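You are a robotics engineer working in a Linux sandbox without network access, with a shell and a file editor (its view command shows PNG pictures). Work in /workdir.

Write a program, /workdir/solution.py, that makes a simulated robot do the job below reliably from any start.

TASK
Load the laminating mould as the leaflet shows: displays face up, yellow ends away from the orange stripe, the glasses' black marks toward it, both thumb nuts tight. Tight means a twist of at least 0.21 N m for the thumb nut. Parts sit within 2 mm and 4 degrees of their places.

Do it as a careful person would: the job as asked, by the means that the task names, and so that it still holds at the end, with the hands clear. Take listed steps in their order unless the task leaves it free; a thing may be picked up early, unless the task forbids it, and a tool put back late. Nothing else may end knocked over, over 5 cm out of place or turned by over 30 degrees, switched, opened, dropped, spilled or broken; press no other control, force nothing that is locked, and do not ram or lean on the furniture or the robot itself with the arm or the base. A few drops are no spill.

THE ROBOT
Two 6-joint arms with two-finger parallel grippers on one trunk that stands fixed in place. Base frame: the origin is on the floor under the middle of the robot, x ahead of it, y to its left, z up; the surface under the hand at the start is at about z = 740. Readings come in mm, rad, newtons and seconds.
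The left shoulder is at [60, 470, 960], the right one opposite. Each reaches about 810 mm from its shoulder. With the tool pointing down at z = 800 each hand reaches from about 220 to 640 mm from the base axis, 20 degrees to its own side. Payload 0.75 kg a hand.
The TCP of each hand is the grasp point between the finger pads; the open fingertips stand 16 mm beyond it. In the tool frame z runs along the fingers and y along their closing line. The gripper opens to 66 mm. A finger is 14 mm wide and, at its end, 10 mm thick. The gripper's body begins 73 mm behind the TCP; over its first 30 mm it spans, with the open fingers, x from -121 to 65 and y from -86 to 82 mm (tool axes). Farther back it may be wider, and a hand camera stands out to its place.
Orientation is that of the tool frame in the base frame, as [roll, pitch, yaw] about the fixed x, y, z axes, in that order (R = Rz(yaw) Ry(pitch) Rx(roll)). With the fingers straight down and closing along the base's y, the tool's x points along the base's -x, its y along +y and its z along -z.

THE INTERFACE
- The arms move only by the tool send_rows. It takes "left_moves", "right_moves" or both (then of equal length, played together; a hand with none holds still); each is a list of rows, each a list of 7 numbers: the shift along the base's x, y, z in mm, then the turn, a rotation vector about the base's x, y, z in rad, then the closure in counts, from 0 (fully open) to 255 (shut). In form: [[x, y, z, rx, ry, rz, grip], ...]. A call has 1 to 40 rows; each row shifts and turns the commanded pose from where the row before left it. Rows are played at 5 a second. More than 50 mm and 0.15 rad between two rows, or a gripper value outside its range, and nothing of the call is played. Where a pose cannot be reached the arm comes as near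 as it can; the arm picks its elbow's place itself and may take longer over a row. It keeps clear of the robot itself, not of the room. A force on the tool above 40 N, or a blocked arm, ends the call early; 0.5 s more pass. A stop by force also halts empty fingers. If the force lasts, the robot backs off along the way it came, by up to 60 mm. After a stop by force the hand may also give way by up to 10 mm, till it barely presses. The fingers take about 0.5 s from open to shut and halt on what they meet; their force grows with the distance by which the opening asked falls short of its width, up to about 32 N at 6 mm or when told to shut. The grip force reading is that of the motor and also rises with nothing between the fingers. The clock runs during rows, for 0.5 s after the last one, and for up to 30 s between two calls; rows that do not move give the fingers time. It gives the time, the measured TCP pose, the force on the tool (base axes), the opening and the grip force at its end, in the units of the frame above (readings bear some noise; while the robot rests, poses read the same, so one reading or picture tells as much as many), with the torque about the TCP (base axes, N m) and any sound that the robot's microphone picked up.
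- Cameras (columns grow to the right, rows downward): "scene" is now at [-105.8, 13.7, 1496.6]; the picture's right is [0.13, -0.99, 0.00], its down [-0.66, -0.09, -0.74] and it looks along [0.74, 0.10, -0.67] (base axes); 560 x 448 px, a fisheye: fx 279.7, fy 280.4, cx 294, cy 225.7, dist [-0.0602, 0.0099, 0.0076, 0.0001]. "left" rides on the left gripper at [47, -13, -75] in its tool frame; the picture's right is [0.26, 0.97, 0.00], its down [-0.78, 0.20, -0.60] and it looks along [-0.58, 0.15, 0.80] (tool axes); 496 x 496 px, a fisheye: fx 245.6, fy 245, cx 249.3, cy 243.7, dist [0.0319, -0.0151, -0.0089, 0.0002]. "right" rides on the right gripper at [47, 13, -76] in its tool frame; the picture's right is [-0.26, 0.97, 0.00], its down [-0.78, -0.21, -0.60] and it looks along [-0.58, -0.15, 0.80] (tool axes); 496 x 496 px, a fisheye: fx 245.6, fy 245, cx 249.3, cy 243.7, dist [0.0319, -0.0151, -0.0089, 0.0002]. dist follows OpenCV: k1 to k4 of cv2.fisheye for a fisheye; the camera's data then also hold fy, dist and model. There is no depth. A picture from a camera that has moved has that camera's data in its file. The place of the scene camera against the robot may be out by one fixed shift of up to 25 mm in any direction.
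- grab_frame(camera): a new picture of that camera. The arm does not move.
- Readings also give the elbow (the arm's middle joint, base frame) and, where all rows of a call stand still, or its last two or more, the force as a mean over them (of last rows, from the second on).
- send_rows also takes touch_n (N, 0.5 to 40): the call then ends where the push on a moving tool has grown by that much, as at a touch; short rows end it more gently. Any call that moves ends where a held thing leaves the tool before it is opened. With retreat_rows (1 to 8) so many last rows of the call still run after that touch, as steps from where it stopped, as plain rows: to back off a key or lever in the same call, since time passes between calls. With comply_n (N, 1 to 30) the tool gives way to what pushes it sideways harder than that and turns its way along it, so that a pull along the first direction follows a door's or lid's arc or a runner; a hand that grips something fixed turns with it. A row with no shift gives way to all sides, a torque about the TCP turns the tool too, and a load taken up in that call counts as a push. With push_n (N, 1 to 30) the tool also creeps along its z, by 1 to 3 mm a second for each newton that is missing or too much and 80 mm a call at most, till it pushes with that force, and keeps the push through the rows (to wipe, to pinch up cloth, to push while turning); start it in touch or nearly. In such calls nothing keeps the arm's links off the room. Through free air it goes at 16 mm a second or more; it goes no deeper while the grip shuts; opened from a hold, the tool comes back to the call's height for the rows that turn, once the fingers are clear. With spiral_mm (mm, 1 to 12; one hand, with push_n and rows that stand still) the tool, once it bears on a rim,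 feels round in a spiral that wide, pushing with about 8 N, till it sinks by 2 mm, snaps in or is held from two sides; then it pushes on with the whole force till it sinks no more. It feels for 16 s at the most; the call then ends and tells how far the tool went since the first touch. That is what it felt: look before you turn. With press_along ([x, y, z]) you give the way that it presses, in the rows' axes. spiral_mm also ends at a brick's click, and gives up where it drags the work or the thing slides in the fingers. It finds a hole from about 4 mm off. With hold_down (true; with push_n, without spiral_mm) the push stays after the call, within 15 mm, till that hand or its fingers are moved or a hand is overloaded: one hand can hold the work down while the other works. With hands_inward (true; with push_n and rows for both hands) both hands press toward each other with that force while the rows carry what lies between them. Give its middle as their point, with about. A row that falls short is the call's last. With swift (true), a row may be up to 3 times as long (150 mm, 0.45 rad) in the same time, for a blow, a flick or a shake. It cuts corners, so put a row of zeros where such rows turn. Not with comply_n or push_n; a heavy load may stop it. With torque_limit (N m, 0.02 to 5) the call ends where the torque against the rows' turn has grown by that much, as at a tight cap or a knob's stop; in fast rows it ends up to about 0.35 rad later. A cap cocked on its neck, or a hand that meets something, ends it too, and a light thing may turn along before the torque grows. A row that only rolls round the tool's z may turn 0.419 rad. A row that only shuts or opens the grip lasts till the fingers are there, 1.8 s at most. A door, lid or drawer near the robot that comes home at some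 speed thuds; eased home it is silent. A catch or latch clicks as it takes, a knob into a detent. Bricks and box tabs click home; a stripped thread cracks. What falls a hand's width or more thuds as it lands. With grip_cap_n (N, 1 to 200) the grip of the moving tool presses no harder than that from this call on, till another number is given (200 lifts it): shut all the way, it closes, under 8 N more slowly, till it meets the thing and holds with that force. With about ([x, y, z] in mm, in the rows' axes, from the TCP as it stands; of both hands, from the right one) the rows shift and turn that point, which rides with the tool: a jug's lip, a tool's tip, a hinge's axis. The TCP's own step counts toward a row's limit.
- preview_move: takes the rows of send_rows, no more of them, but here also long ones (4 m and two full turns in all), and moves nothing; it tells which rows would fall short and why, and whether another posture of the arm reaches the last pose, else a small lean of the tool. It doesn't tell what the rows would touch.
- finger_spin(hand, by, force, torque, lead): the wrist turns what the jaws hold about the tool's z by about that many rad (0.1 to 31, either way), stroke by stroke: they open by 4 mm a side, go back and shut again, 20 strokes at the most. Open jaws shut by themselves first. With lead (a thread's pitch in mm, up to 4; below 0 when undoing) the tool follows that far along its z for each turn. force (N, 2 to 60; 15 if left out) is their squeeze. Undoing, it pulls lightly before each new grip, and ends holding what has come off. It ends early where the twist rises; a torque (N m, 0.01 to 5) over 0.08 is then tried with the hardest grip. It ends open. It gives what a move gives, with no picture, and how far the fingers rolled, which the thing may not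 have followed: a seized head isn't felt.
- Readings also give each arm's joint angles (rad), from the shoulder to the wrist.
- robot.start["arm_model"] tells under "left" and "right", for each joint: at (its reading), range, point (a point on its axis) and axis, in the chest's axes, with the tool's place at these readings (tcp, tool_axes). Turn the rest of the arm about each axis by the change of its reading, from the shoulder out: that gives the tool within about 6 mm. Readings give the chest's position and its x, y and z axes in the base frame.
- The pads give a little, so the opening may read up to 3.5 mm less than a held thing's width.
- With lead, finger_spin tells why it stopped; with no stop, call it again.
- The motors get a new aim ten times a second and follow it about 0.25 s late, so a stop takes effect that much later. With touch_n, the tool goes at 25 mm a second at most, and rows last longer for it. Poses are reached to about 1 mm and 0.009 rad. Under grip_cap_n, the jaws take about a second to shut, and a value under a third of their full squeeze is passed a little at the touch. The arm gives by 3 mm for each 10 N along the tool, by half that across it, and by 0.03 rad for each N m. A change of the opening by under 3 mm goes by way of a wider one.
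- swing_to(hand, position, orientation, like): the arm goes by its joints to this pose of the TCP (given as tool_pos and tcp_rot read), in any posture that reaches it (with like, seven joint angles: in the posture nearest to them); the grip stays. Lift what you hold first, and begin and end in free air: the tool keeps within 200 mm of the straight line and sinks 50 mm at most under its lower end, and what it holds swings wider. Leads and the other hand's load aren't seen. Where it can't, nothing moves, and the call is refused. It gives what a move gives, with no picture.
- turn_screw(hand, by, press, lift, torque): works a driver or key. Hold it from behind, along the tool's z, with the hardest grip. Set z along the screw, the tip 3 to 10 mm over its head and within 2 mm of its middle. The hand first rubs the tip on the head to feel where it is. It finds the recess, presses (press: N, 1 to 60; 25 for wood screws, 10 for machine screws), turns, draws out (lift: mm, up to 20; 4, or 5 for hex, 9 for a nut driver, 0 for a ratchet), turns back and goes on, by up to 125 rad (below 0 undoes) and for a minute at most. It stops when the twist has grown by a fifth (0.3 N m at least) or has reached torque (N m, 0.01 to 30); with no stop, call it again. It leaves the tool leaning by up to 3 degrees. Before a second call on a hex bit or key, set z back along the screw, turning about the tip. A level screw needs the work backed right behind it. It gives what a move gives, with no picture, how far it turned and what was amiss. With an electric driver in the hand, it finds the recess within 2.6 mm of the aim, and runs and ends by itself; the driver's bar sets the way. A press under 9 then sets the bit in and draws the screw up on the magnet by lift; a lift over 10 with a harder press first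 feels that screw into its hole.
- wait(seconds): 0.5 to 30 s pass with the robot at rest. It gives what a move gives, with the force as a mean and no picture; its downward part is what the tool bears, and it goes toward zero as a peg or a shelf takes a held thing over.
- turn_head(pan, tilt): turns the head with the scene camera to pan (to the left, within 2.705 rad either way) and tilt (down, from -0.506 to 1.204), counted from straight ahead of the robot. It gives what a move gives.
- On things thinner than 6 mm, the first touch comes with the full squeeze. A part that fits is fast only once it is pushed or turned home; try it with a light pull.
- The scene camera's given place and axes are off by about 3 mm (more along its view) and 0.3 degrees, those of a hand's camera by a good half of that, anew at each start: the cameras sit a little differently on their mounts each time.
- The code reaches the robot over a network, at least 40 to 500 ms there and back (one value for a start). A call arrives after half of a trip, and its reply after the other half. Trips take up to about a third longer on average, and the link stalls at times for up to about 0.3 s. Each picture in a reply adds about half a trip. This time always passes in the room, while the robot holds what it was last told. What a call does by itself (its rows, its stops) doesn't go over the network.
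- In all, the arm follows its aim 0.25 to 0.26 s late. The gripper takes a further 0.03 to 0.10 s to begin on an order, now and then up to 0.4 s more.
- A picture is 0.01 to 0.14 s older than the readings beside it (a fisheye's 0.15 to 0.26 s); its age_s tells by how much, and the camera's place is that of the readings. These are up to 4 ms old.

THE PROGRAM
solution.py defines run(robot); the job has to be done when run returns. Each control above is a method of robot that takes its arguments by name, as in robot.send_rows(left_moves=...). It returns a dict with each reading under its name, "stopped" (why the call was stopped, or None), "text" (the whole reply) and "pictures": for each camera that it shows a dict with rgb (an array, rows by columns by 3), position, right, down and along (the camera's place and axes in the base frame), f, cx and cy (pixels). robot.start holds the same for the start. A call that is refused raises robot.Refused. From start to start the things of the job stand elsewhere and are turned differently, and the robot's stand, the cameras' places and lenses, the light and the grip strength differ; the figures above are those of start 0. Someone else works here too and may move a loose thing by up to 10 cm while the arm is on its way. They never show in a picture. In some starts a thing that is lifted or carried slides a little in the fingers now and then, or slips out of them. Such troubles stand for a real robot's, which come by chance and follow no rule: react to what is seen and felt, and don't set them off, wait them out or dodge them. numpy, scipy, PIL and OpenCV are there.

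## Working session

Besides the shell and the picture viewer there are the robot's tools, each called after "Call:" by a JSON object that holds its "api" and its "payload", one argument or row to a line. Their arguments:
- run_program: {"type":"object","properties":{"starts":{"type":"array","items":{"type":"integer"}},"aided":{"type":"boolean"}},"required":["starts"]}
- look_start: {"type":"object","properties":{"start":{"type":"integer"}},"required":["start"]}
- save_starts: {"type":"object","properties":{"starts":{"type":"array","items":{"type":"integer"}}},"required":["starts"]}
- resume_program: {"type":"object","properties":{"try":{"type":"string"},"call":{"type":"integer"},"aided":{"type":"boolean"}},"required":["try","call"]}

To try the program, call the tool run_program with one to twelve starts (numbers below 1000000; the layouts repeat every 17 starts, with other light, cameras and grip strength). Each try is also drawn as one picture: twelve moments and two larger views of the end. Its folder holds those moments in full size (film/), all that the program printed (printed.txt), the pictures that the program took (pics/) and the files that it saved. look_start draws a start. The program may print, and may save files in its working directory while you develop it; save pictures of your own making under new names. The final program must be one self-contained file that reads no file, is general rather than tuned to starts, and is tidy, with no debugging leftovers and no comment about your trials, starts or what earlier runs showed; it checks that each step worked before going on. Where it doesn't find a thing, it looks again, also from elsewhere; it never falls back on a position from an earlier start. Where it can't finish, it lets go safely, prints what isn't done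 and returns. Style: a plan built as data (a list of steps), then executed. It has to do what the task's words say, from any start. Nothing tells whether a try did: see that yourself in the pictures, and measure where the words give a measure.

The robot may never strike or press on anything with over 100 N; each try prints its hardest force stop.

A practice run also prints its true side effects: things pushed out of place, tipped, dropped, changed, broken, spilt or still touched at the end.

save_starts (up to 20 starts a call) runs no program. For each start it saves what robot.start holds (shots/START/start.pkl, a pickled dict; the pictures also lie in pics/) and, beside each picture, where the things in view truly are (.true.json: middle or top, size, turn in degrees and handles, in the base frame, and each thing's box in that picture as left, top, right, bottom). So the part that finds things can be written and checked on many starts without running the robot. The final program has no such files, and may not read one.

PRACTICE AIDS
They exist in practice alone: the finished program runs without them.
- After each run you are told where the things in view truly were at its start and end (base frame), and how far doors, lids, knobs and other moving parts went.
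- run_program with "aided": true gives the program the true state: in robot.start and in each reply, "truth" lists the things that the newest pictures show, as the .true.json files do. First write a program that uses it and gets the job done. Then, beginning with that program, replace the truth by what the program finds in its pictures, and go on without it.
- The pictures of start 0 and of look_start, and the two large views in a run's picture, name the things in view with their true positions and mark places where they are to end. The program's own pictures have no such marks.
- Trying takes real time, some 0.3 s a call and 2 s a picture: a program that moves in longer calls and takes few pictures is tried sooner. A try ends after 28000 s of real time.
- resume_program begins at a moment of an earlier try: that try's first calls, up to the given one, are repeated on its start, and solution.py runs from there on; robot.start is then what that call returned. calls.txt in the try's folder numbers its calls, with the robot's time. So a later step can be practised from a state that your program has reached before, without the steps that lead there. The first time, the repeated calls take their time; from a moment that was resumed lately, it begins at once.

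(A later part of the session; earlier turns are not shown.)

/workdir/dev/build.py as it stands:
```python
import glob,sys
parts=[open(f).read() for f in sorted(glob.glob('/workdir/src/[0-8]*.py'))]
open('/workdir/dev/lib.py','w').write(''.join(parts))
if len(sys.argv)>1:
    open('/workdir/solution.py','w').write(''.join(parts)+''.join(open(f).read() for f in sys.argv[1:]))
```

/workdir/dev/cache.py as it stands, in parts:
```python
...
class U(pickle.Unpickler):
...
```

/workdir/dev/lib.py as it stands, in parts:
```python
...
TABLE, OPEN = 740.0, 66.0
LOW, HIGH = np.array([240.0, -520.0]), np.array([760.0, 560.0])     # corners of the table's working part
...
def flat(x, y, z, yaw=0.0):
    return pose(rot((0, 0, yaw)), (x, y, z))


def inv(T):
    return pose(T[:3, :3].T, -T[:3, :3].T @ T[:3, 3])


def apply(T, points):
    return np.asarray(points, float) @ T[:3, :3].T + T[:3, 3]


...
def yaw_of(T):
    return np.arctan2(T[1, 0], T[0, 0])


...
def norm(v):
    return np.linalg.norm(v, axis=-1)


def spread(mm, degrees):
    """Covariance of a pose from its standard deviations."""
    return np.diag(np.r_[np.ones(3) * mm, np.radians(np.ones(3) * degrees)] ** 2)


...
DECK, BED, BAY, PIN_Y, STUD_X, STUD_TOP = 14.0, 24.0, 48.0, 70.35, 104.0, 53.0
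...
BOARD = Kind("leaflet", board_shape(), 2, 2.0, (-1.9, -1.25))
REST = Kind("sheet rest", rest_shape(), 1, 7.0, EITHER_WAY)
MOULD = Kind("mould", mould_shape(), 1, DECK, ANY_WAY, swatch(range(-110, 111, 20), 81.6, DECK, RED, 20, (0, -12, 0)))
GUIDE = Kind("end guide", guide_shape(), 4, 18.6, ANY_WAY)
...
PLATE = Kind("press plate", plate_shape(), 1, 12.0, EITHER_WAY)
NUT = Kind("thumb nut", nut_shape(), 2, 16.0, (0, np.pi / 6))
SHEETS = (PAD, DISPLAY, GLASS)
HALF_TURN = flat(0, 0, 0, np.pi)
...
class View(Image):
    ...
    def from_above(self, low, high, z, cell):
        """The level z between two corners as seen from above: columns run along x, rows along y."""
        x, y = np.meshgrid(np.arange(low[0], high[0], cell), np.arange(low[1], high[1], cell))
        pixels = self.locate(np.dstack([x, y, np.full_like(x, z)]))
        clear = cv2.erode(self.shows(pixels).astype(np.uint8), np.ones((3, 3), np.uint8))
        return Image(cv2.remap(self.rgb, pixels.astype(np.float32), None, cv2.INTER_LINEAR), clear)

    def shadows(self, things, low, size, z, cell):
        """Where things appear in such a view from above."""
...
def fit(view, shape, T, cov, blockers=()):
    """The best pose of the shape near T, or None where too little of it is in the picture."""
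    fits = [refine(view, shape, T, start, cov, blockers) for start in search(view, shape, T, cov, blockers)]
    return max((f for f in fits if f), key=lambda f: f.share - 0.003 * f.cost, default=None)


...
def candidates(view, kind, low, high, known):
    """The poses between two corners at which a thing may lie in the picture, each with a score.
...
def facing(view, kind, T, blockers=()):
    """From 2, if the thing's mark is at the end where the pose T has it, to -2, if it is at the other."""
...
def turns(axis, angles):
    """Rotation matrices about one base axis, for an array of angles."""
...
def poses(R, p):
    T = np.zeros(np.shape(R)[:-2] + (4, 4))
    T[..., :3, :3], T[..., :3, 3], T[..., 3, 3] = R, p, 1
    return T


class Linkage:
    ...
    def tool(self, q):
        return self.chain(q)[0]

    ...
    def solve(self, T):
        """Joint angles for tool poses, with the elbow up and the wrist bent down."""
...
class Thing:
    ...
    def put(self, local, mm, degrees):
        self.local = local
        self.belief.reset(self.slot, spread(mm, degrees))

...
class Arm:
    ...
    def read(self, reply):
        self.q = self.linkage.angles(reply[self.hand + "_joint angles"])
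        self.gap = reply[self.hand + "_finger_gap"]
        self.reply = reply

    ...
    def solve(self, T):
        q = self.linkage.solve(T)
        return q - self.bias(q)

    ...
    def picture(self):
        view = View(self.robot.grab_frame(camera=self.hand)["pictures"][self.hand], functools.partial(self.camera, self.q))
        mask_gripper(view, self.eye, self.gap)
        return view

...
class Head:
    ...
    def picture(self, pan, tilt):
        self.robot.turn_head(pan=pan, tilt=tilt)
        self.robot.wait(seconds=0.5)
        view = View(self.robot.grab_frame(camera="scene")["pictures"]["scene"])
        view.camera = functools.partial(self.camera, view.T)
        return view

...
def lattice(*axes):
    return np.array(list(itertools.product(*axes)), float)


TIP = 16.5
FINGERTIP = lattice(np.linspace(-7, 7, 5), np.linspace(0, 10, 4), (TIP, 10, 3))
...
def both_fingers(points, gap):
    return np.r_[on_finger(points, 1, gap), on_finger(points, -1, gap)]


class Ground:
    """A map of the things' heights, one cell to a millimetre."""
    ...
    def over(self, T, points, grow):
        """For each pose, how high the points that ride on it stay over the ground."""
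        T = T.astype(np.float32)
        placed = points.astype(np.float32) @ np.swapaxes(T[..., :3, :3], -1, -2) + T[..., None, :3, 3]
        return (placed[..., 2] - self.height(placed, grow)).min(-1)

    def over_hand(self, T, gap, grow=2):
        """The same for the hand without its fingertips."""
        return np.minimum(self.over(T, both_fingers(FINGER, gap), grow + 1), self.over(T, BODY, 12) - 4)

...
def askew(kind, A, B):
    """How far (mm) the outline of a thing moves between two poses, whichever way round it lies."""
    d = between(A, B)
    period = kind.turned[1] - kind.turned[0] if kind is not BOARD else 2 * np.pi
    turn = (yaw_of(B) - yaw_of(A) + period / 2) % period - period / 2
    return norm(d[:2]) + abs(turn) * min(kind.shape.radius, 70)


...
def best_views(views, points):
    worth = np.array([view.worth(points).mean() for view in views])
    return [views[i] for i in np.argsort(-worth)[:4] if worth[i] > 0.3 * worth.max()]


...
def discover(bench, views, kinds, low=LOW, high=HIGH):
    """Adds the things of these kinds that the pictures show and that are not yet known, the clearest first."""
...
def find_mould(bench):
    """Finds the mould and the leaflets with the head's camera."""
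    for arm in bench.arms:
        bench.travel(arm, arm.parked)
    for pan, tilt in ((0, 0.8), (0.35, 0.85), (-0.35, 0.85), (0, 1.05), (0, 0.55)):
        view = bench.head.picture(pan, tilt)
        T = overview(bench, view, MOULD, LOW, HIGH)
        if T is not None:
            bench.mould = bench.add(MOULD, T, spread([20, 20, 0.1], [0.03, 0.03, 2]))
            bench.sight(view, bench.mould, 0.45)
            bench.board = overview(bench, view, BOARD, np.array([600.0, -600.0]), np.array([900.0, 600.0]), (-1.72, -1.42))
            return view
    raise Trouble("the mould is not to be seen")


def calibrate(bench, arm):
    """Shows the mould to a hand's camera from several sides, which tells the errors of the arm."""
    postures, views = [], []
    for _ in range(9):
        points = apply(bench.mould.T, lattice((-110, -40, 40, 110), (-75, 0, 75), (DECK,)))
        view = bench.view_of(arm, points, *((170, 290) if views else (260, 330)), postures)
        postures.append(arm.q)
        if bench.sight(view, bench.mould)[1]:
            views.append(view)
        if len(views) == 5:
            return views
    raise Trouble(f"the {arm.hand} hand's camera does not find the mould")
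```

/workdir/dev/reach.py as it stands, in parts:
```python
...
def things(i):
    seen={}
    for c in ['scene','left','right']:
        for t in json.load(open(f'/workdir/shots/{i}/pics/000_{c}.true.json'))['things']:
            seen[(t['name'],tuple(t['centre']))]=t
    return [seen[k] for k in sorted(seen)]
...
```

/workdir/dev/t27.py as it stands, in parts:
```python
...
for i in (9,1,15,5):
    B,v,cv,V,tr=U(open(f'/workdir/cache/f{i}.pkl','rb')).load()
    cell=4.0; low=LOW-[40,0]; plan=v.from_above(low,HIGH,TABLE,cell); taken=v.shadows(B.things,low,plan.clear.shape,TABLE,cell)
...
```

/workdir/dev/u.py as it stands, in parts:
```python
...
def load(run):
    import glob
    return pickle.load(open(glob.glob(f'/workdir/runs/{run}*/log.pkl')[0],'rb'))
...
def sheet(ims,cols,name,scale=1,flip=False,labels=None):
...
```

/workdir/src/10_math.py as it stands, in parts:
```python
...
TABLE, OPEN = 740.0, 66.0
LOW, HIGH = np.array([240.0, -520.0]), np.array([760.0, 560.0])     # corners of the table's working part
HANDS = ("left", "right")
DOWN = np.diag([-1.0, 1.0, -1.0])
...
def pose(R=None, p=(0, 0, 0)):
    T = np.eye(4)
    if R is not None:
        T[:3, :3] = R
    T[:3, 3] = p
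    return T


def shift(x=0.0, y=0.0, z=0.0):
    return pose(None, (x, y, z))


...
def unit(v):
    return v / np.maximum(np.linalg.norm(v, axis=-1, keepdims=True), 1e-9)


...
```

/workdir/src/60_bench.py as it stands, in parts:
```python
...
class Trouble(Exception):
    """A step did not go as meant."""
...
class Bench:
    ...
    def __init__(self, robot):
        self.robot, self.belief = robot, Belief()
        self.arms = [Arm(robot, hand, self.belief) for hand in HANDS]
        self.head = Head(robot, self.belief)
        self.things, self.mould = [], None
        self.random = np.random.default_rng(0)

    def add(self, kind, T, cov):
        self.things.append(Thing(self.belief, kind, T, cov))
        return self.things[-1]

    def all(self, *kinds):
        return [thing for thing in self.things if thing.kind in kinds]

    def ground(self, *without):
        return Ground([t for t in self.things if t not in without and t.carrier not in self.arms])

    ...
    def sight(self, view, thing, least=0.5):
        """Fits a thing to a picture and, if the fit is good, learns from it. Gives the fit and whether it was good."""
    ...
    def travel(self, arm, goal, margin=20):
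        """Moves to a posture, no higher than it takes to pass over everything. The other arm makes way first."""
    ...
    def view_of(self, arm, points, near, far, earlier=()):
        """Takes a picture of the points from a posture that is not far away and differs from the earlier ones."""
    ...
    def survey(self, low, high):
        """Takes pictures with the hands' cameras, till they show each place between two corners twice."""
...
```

View /workdir/pics/lay0.png

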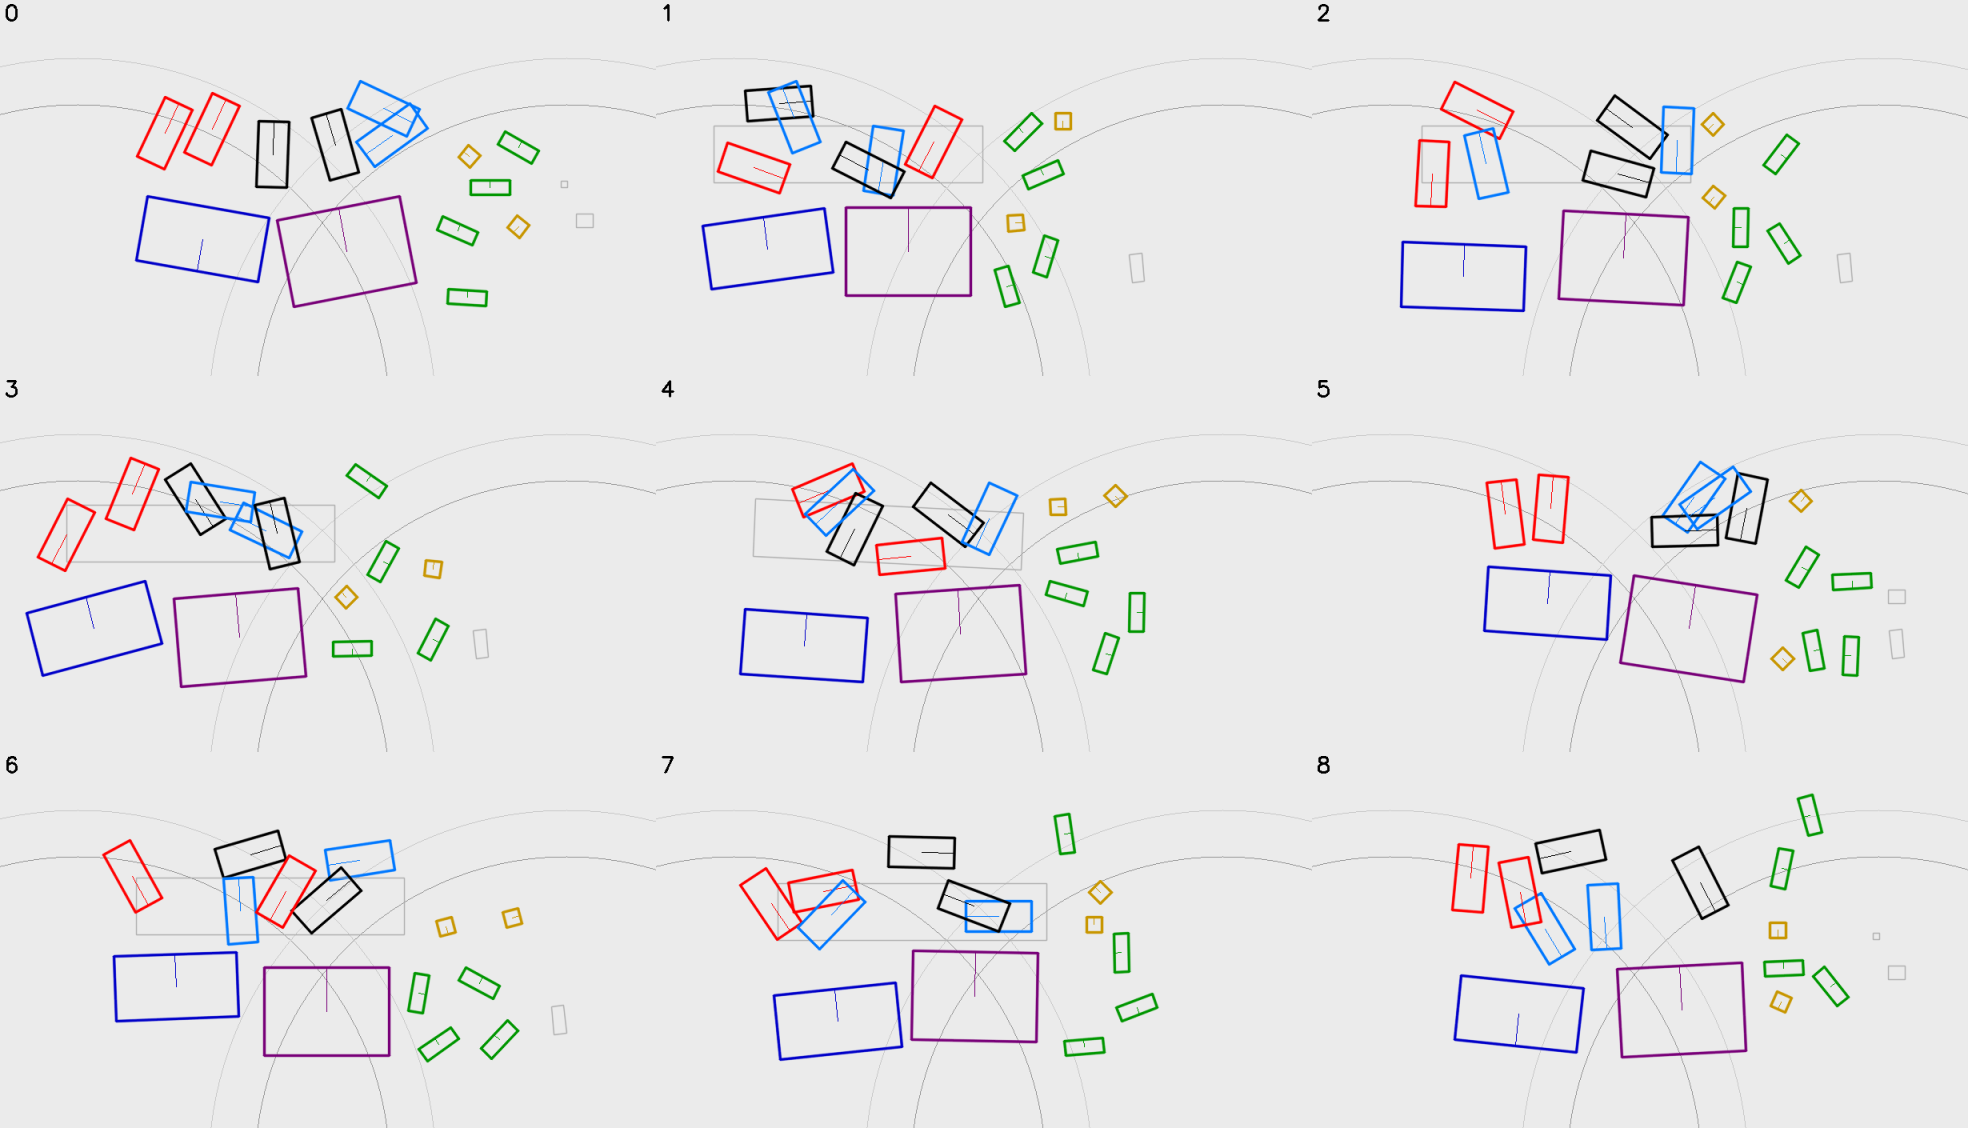

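View /workdir/pics/lay1.png

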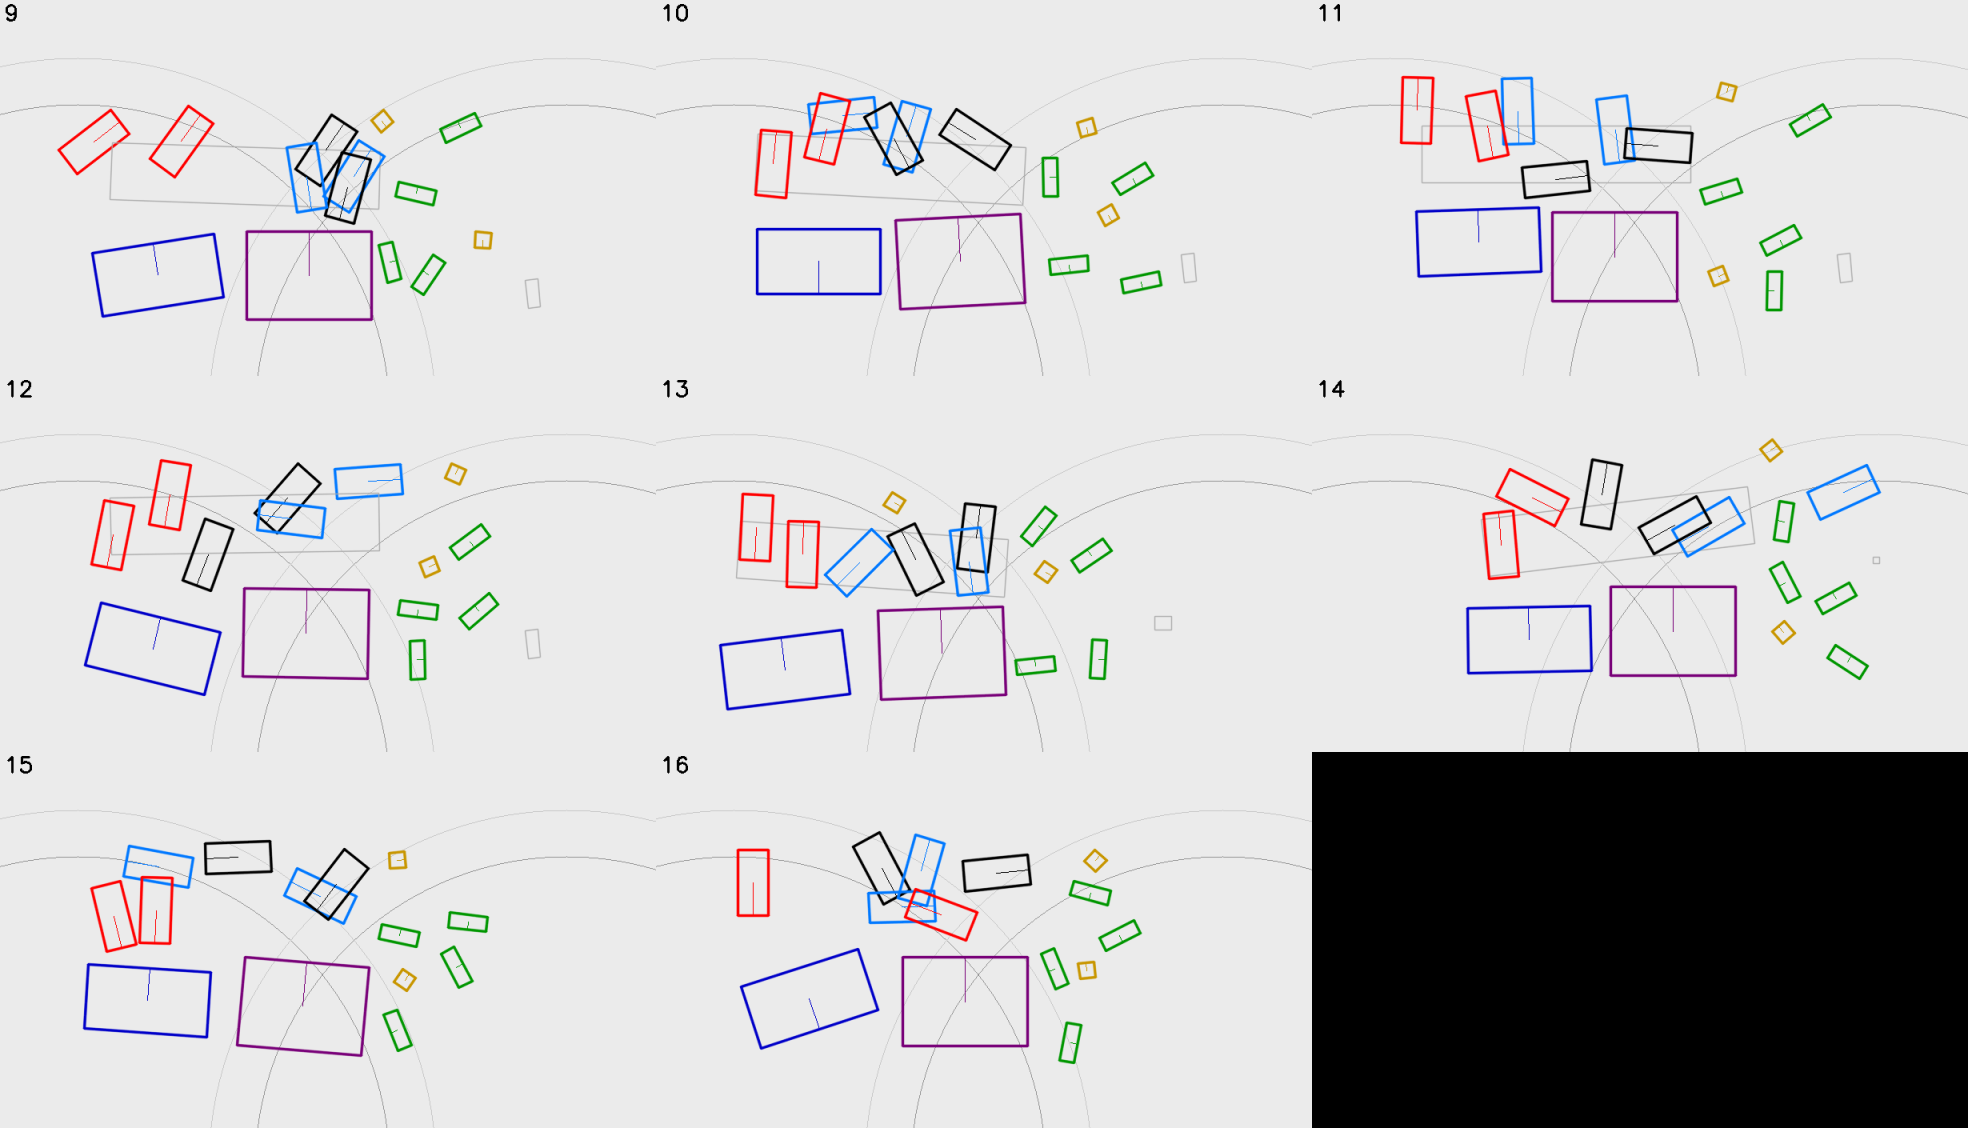

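View /workdir/start0/pics/000_scene.png

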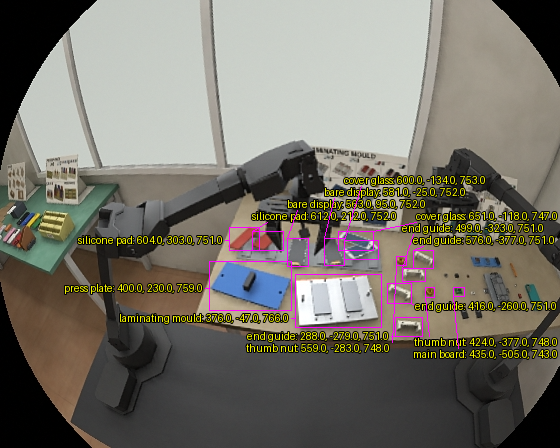

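```bash
cd /workdir && export OMP_NUM_THREADS=1 OPENBLAS_NUM_THREADS=1 && cat > src/65_stock.py <<'EOF'

# ---------------------------------------------------------------- taking stock of the table

def find_mould(bench):
    """Finds the mould with the head's camera, and gives that picture."""
    for arm in bench.arms:
        bench.travel(arm, arm.parked)
    for pan, tilt in ((0, 0.8), (0.35, 0.85), (-0.35, 0.85), (0, 1.05), (0, 0.55)):
        view = bench.head.picture(pan, tilt)
        camera, wide = view.camera()[0], spread([6, 6, 1], [0.2, 0.2, 3])
        fits = [fit(view, MOULD.shape, inv(camera) @ T, wide) for _, T in candidates(view, MOULD, LOW, HIGH, [])]
        fits = [f for f in fits if f and f.share > 0.47 and f.support > 100]
        if fits:
            T = max(fits, key=lambda f: f.share * f.support ** 0.5).T
            T = camera @ T @ (HALF_TURN if facing(view, MOULD, T) < 0 else np.eye(4))
            bench.mould = bench.mould or bench.add(MOULD, T, spread(1, 1))
            bench.mould.put(flat(*T[:2, 3], TABLE, yaw_of(T)), [20, 20, 0.1], [0.03, 0.03, 2])
            bench.sight(view, bench.mould, 0.45)
            return view
    raise Trouble("the mould is not to be seen")


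def calibrate(bench, arm):
    """Shows the mould to a hand's camera from several sides, which tells the errors of the arm."""
    postures, good = [], 0
    while good < 5:
        if len(postures) - good in (3, 6):
            find_mould(bench)
        if len(postures) - good > 8:
            raise Trouble(f"the {arm.hand} hand's camera does not find the mould")
        points = apply(bench.mould.T, lattice((-110, -40, 40, 110), (-75, 0, 75), (DECK,)))
        view = bench.view_of(arm, points, *((170, 290) if good else (260, 330)), postures)
        postures.append(arm.q)
        good += bench.sight(view, bench.mould)[1]


class TableTop:
    """Where the head's camera shows the table to be bare but for the things of the job."""

    CELL = 4.0

    def __init__(self, view, things):
        plan = view.from_above(LOW, HIGH, TABLE, self.CELL)
        taken = view.shadows([thing for thing in things if thing.kind is not BOARD], LOW, plan.clear.shape, TABLE, self.CELL)
        beside = ~taken & (cv2.dilate(taken.astype(np.uint8), np.ones((15, 15), np.uint8)) > 0)
        colour = np.log(plan.smooth + 8)
        colour -= np.median(colour[beside], 0)
        light = colour.mean(2)
        bare = (norm(colour - light[..., None]) < 0.07) & (np.abs(light) < 0.25) & (plan.clear > 0)
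        square = functools.partial(np.ones, dtype=np.uint8)
        mask = cv2.morphologyEx(np.uint8(bare | taken), cv2.MORPH_CLOSE, square((2, 2)))
        _, parts = cv2.connectedComponents(cv2.morphologyEx(mask, cv2.MORPH_OPEN, square((7, 7))), connectivity=4)
        self.mask = cv2.erode(np.uint8(parts == np.bincount(parts[taken]).argmax()), square((5, 5)), borderValue=0) > 0

    def bare(self, points):
        j, i = (np.clip((points[..., k] - LOW[k]) / self.CELL + 0.5, 0, self.mask.shape[1 - k] - 1).astype(int) for k in (0, 1))
        return self.mask[i, j]


def take_stock(bench):
    """Finds all the things of the job, and learns the arms' errors on the way."""
    overview = find_mould(bench)
    for arm in bench.arms:
        calibrate(bench, arm)
    discover(bench, [overview], [BOARD], np.array([600.0, -900.0]), np.array([900.0, 600.0]))
    views = bench.survey(LOW, HIGH)
    for board in bench.all(BOARD):
        for view in best_views(views, apply(board.T, BOARD.shape.points)):
            bench.sight(view, board, 0.4)
    discover(bench, [overview] + views, [PLATE])
    discover(bench, views, SHEETS)
    discover(bench, [overview] + views, [REST, GUIDE, NUT])
    bench.top = TableTop(overview, bench.things)
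EOF
sed -i 's/self.things, self.mould = \[\], None/self.things, self.mould, self.top = [], None, None/' src/60_bench.py
python dev/build.py && cd dev && cat > t28.py <<'EOF'
from cache import *; from u import sheet
ims=[]
for i in (0,1,2,3,4,5,6,7,8,9,10,11,12,13,15,16):
    B,v,cv,V,tr=U(open(f'/workdir/cache/f{i}.pkl','rb')).load()
    if i==0:
        for a in B.arms: print(a.linkage.low,a.linkage.high,a.linkage.crook,a.linkage.upper,a.linkage.fore,a.linkage.hand,a.linkage.shoulder)
    old=[t.T for t in B.all(BOARD)]; B.things=[t for t in B.things if t.kind is not BOARD]
    keep=B.things; B.things=[B.mould]
    new=discover(B,[v],[BOARD],np.array([600.,-900]),np.array([900.,600])); B.things=keep+new
    first=[t.T for t in new]
    for b in new:
        for w in best_views(V,apply(b.T,BOARD.shape.points)): B.sight(w,b,0.4)
    print(i,[(T[:2,3].round(),round(np.degrees(yaw_of(T)))) for T in old],[round(min(askew(BOARD,T,o) for o in old),1) for T in first],[round(min(askew(BOARD,t.T,o) for o in old),1) for t in new])
    top=TableTop(v,B.things); im=v.from_above(LOW,HIGH,TABLE,4.0).rgb.copy(); im[~top.mask]=im[~top.mask]*[1,0.45,1]
    ims.append(im.swapaxes(0,1)[::-1,::-1])
sheet(ims,4,'a',scale=1.7)
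EOF
python t28.py
```

```text
[-3.054 -1.815  0.035 -3.054 -1.833 -3.054] [3.054 1.222 3.107 3.054 2.199 3.054] 0.19584755639481422 305.90251715211497 299.95889718426423 199.74686480643444 [ 60. 470. 960.]
[-3.054 -1.815  0.035 -3.054 -1.833 -3.054] [3.054 1.222 3.107 3.054 2.199 3.054] 0.19601856521067113 305.8472494563258 299.9644312247704 199.74148292230134 [  60. -470.  960.]
0 [(array([728., -96.]), -92), (array([ 715., -706.]), -91)] [np.float64(8.6), np.float64(8.9)] [np.float64(5.0), np.float64(3.7)]
1 [(array([ 722., -503.]), -90), (array([725., 174.]), -90)] [np.float64(8.9), np.float64(4.7)] [np.float64(2.3), np.float64(1.5)]
2 [(array([716.,  78.]), -90), (array([ 719., -600.]), -90)] [np.float64(14.0), np.float64(10.6)] [np.float64(7.5), np.float64(3.4)]
3 [(array([725., 167.]), -90), (array([ 724., -509.]), -90)] [np.float64(8.2), np.float64(9.1)] [np.float64(3.9), np.float64(2.7)]
4 [(array([728., 108.]), -90), (array([ 730., -596.]), -90)] [np.float64(11.2), np.float64(10.2)] [np.float64(5.3), np.float64(3.1)]
5 [(array([722., -19.]), -90), (array([ 716., -705.]), -91)] [np.float64(9.5), np.float64(8.8)] [np.float64(5.6), np.float64(2.9)]
6 [(array([731.,  61.]), -88), (array([ 722., -659.]), -90)] [np.float64(7.1), np.float64(9.5)] [np.float64(4.6), np.float64(3.0)]
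7 [(array([725.,  89.]), -91), (array([ 722., -604.]), -90)] [np.float64(11.4), np.float64(10.5)] [np.float64(4.4), np.float64(3.1)]
8 [(array([732., -18.]), -89), (array([ 729., -697.]), -90)] [np.float64(5.6), np.float64(11.5)] [np.float64(2.9), np.float64(3.4)]
9 [(array([672.,  89.]), -91), (array([ 673., -596.]), -89)] [np.float64(9.6), np.float64(5.9)] [np.float64(3.8), np.float64(1.7)]
10 [(array([716.,  34.]), -95), (array([ 730., -598.]), -90)] [np.float64(7.9), np.float64(6.9)] [np.float64(3.1), np.float64(2.4)]
11 [(array([723.,  73.]), -90), (array([ 722., -603.]), -90)] [np.float64(11.6), np.float64(8.2)] [np.float64(5.1), np.float64(2.3)]
12 [(array([729., 110.]), -88), (array([ 724., -603.]), -90)] [np.float64(14.1), np.float64(7.8)] [np.float64(7.1), np.float64(2.3)]
13 [(array([676.,  56.]), -90), (array([ 669., -555.]), -90)] [np.float64(9.0), np.float64(8.6)] [np.float64(3.3), np.float64(4.7)]
15 [(array([ 727., -599.]), -90), (array([725.,  55.]), -87)] [np.float64(10.7), np.float64(7.1)] [np.float64(4.2), np.float64(2.1)]
16 [(array([738.,  64.]), -88), (array([ 734., -593.]), -90)] [np.float64(8.8), np.float64(4.3)] [np.float64(5.0), np.float64(1.3)]
```

View /workdir/pics/a.png

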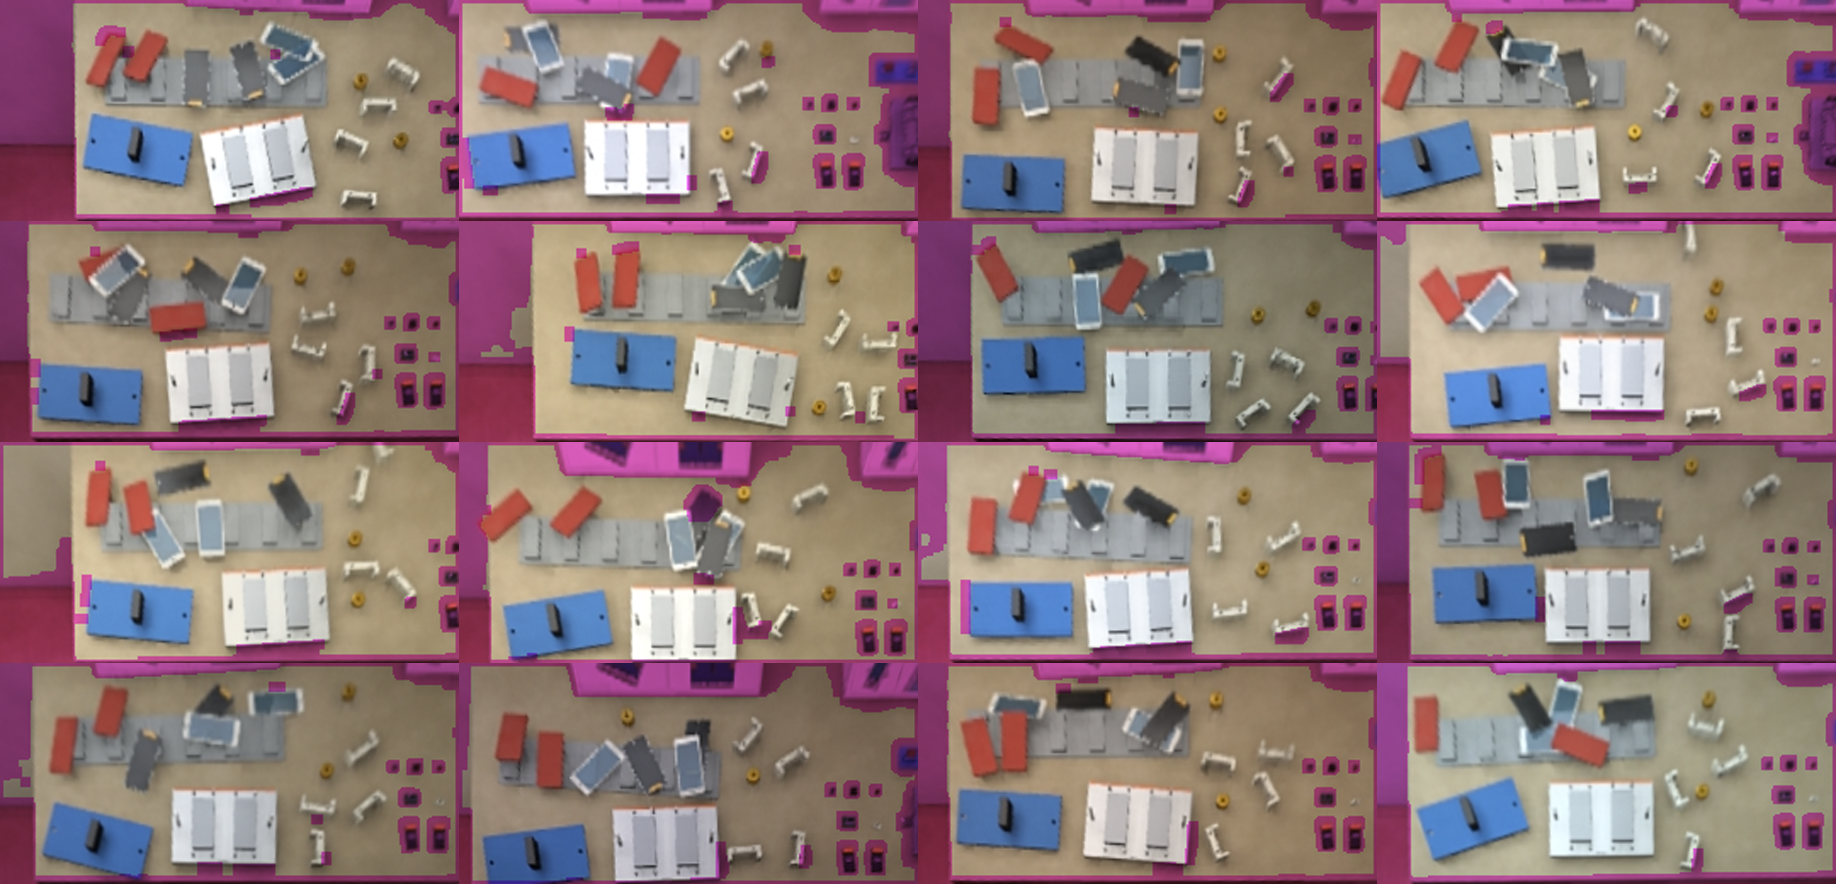

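```bash
cd /workdir && export OMP_NUM_THREADS=1 OPENBLAS_NUM_THREADS=1 && python - <<'EOF'
import re
s=open('src/65_stock.py').read()
a=s.index('        square = functools'); b=s.index('    def bare(')
s=s[:a]+'''        among = cv2.fillConvexPoly(np.zeros_like(plan.clear), cv2.convexHull(cv2.findNonZero(np.uint8(taken))), 1)
        mask = cv2.morphologyEx(np.uint8(bare | taken), cv2.MORPH_CLOSE, np.ones((2, 2), np.uint8))
        self.mask = cv2.erode(mask, np.ones((5, 5), np.uint8), borderValue=0) & cv2.dilate(among, np.ones((7, 7), np.uint8)) > 0

'''+s[b:]
s=s.replace('''    discover(bench, [overview], [BOARD], np.array([600.0, -900.0]), np.array([900.0, 600.0]))
    views = bench.survey(LOW, HIGH)
    for board in bench.all(BOARD):
        for view in best_views(views, apply(board.T, BOARD.shape.points)):
            bench.sight(view, board, 0.4)
''','''    boards = discover(bench, [overview], [BOARD], *BACK)
    views = bench.survey(LOW, HIGH)
    for board in boards:
        bench.forget(board)
    discover(bench, [overview] + views, [BOARD], *BACK)
''')
open('src/65_stock.py','w').write(s)
s=open('src/10_math.py').read()
s=s.replace("HANDS = (","BACK = np.array([600.0, -900.0]), np.array([900.0, 600.0])          # those of the part where the leaflets stand\nHANDS = (")
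open('src/10_math.py','w').write(s)
s=open('src/60_bench.py').read()
s=s.replace('''    def all(self, *kinds):''','''    def forget(self, thing):
        self.things.remove(thing)
        self.uncover(thing)

    def uncover(self, sheet):
        """Takes note that a sheet no longer lies on others."""
        for thing in self.things:
            thing.under = [other for other in thing.under if other is not sheet]

    def all(self, *kinds):''')
open('src/60_bench.py','w').write(s)
EOF
cat > src/70_holds.py <<'EOF'

# ---------------------------------------------------------------- ways to hold a thing

@dataclass
class Grip:
    """How a kind of thing is held."""
    width: float            # between the fingers
    force: float            # N
    press: float            # how much deeper than its hold the hand is sent
    release: float          # the opening at which it is let go


GRIPS = {GUIDE: Grip(14.2, 20, 0, 22), PLATE: Grip(19.4, 40, 0, 34), NUT: Grip(30, 15, 0, 44),
         **{kind: Grip(58, 10, 2.5, OPEN) for kind in SHEETS}}
LEANS = (0, -0.15, 0.15, -0.3, 0.3, -0.45, 0.45, -0.6, -0.74, -0.87)


def tool_at(point, spin, lean):
    """The tool's pose with its fingertips' lowest edge at a point. Without spin the fingers close along y;
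    they lean about that line, below 0 with the camera's side down."""
    R = turns(2, spin) @ turns(1, lean) @ DOWN
    return pose(R, np.array(point) - R @ [-7 * np.sign(lean), 0, TIP])


class Holds:
    """Poses of the tool in a thing's frame, before and after the jaws have turned the thing straight;
    the opening at which they come down, what they hold between them, and how risky each is."""

    def __init__(self, before, after, gap, width, risk):
        self.before, self.after, self.gap, self.width, self.risk = (np.array(a) for a in (before, after, gap, width, risk))

    def __getitem__(self, i):
        return Holds(self.before[i], self.after[i], self.gap[i], self.width[i], self.risk[i])


@functools.cache
def holds(kind, plain=False):
    """The ways to hold a kind of thing; the plain ones are those for a thing that lies clear of others."""
    found = []

    def offer(point, spins, gap, risk, skew=0.0, width=GRIPS[kind].width):
        for spin, lean in itertools.product(spins, LEANS) if risk == 0 or not plain else ():
            after = tool_at(point, spin, lean)
            before = shift(*point) @ flat(0, 0, 0, skew) @ inv(shift(*point)) @ after
            droop = abs(lean) * norm(np.array(point[:2])) / 15 * (kind in SHEETS)
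            found.append((before, after, gap, width, risk + 1.6 * lean ** 2 + droop))

    along, across = (0, np.pi), (np.pi / 2, -np.pi / 2)
    if kind in SHEETS:
        for y, skew in itertools.product((0, -10, 10, -20, 20, -32, 32), (0, -0.11, 0.11, -0.22, 0.22)):
            offer((0, y, 0), across, OPEN, (y / 25) ** 2 + 40 * skew ** 2, skew)
    elif kind is GUIDE:
        for x, z, gap, skew in itertools.product((0, -9, 9), (8, 12), (34, 24), (0, -0.3, 0.3, -0.6, 0.6)):
            if gap > 30 or not skew:
                offer((x, 0, z), along, gap + 15 * abs(skew), abs(x) / 25 + (z - 8) / 8 + (34 - gap) / 25 + 3 * skew ** 2, skew)
    elif kind is PLATE:
        offer((0, 0, 17), across, 40, 0)
        offer((0, 0, 19), along, OPEN, 2.0, width=63.6)
    else:
        for gap in (46, 38):
            offer((0, 0, 6), np.arange(12) * np.pi / 6, gap, (46 - gap) / 25)
    return Holds(*zip(*found))


def reach(arm, tools, lift=28):
    """How risky it is to work at each pose of the tool: endless if it, or the place above it, is at the arm's limits."""
    outward = 4 * unit((tools[..., :3, 3] - arm.linkage.shoulder) * [1, 1, 0])
    low, high = (arm.solve(poses(tools[..., :3, :3], tools[..., :3, 3] + outward + [0, 0, up])) for up in (-3, lift))
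    room = np.minimum(arm.linkage.room(low), arm.linkage.room(high))
    return np.where((room > 0) & (np.abs(high - low).max(-1) < 0.5), 0.6 * np.exp(-np.maximum(room, 0) / 0.06), np.inf)


class Surroundings:
    """What stands about a thing that is to be taken or put down."""

    def __init__(self, bench, thing, *without):
        others = [other for other in bench.things if other not in (thing, *without) and other.carrier not in bench.arms]
        self.thing, self.ground = thing, Ground(others)
        self.loose = Ground([other for other in others if other.kind not in (REST, MOULD) and other.carrier is None])

    def risk(self, arm, tools, gap, width):
        """How risky it is for the fingers to come down, or to open, at each pose of the tool."""
        risk = reach(arm, tools)
        gap, width = np.broadcast_to(gap, risk.shape), np.broadcast_to(width, risk.shape)
        for opening, held in set(zip(gap[risk < np.inf], width[risk < np.inf])):
            chosen = (risk < np.inf) & (gap == opening) & (width == held)
            risk[chosen] += self.crowding(tools[chosen], opening, held)
        return risk

    def crowding(self, tools, gap, width):
        tips = np.r_[both_fingers(FINGERTIP, gap), both_fingers(FINGERTIP[FINGERTIP[:, 1] == 0], width + 2)]
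        press = GRIPS[self.thing.kind].press
        near, wide = (self.ground.over(tools, tips, grow) for grow in (1, 3))
        hand = self.ground.over_hand(tools, gap) - press
        risk = np.where((near > (-1.7 if press else -1.0)) & (hand > 0), 0.5 * np.exp(-np.maximum(hand, 0) / 4), np.inf)
        if not press:
            return risk + 0.8 * (wide < 0) + 0.8 * (near < 0)
        on_table = self.loose.over(tools, tips, 3) < Ground(()).over(tools, tips, 0) - 0.1
        return risk + 1.5 * (wide < -1.7) + 0.3 * (wide < 1) + 2.0 * on_table * (self.loose.over(tools, tips, 3) < press + 0.5)
EOF
python dev/build.py
```

```text
(no output)
```

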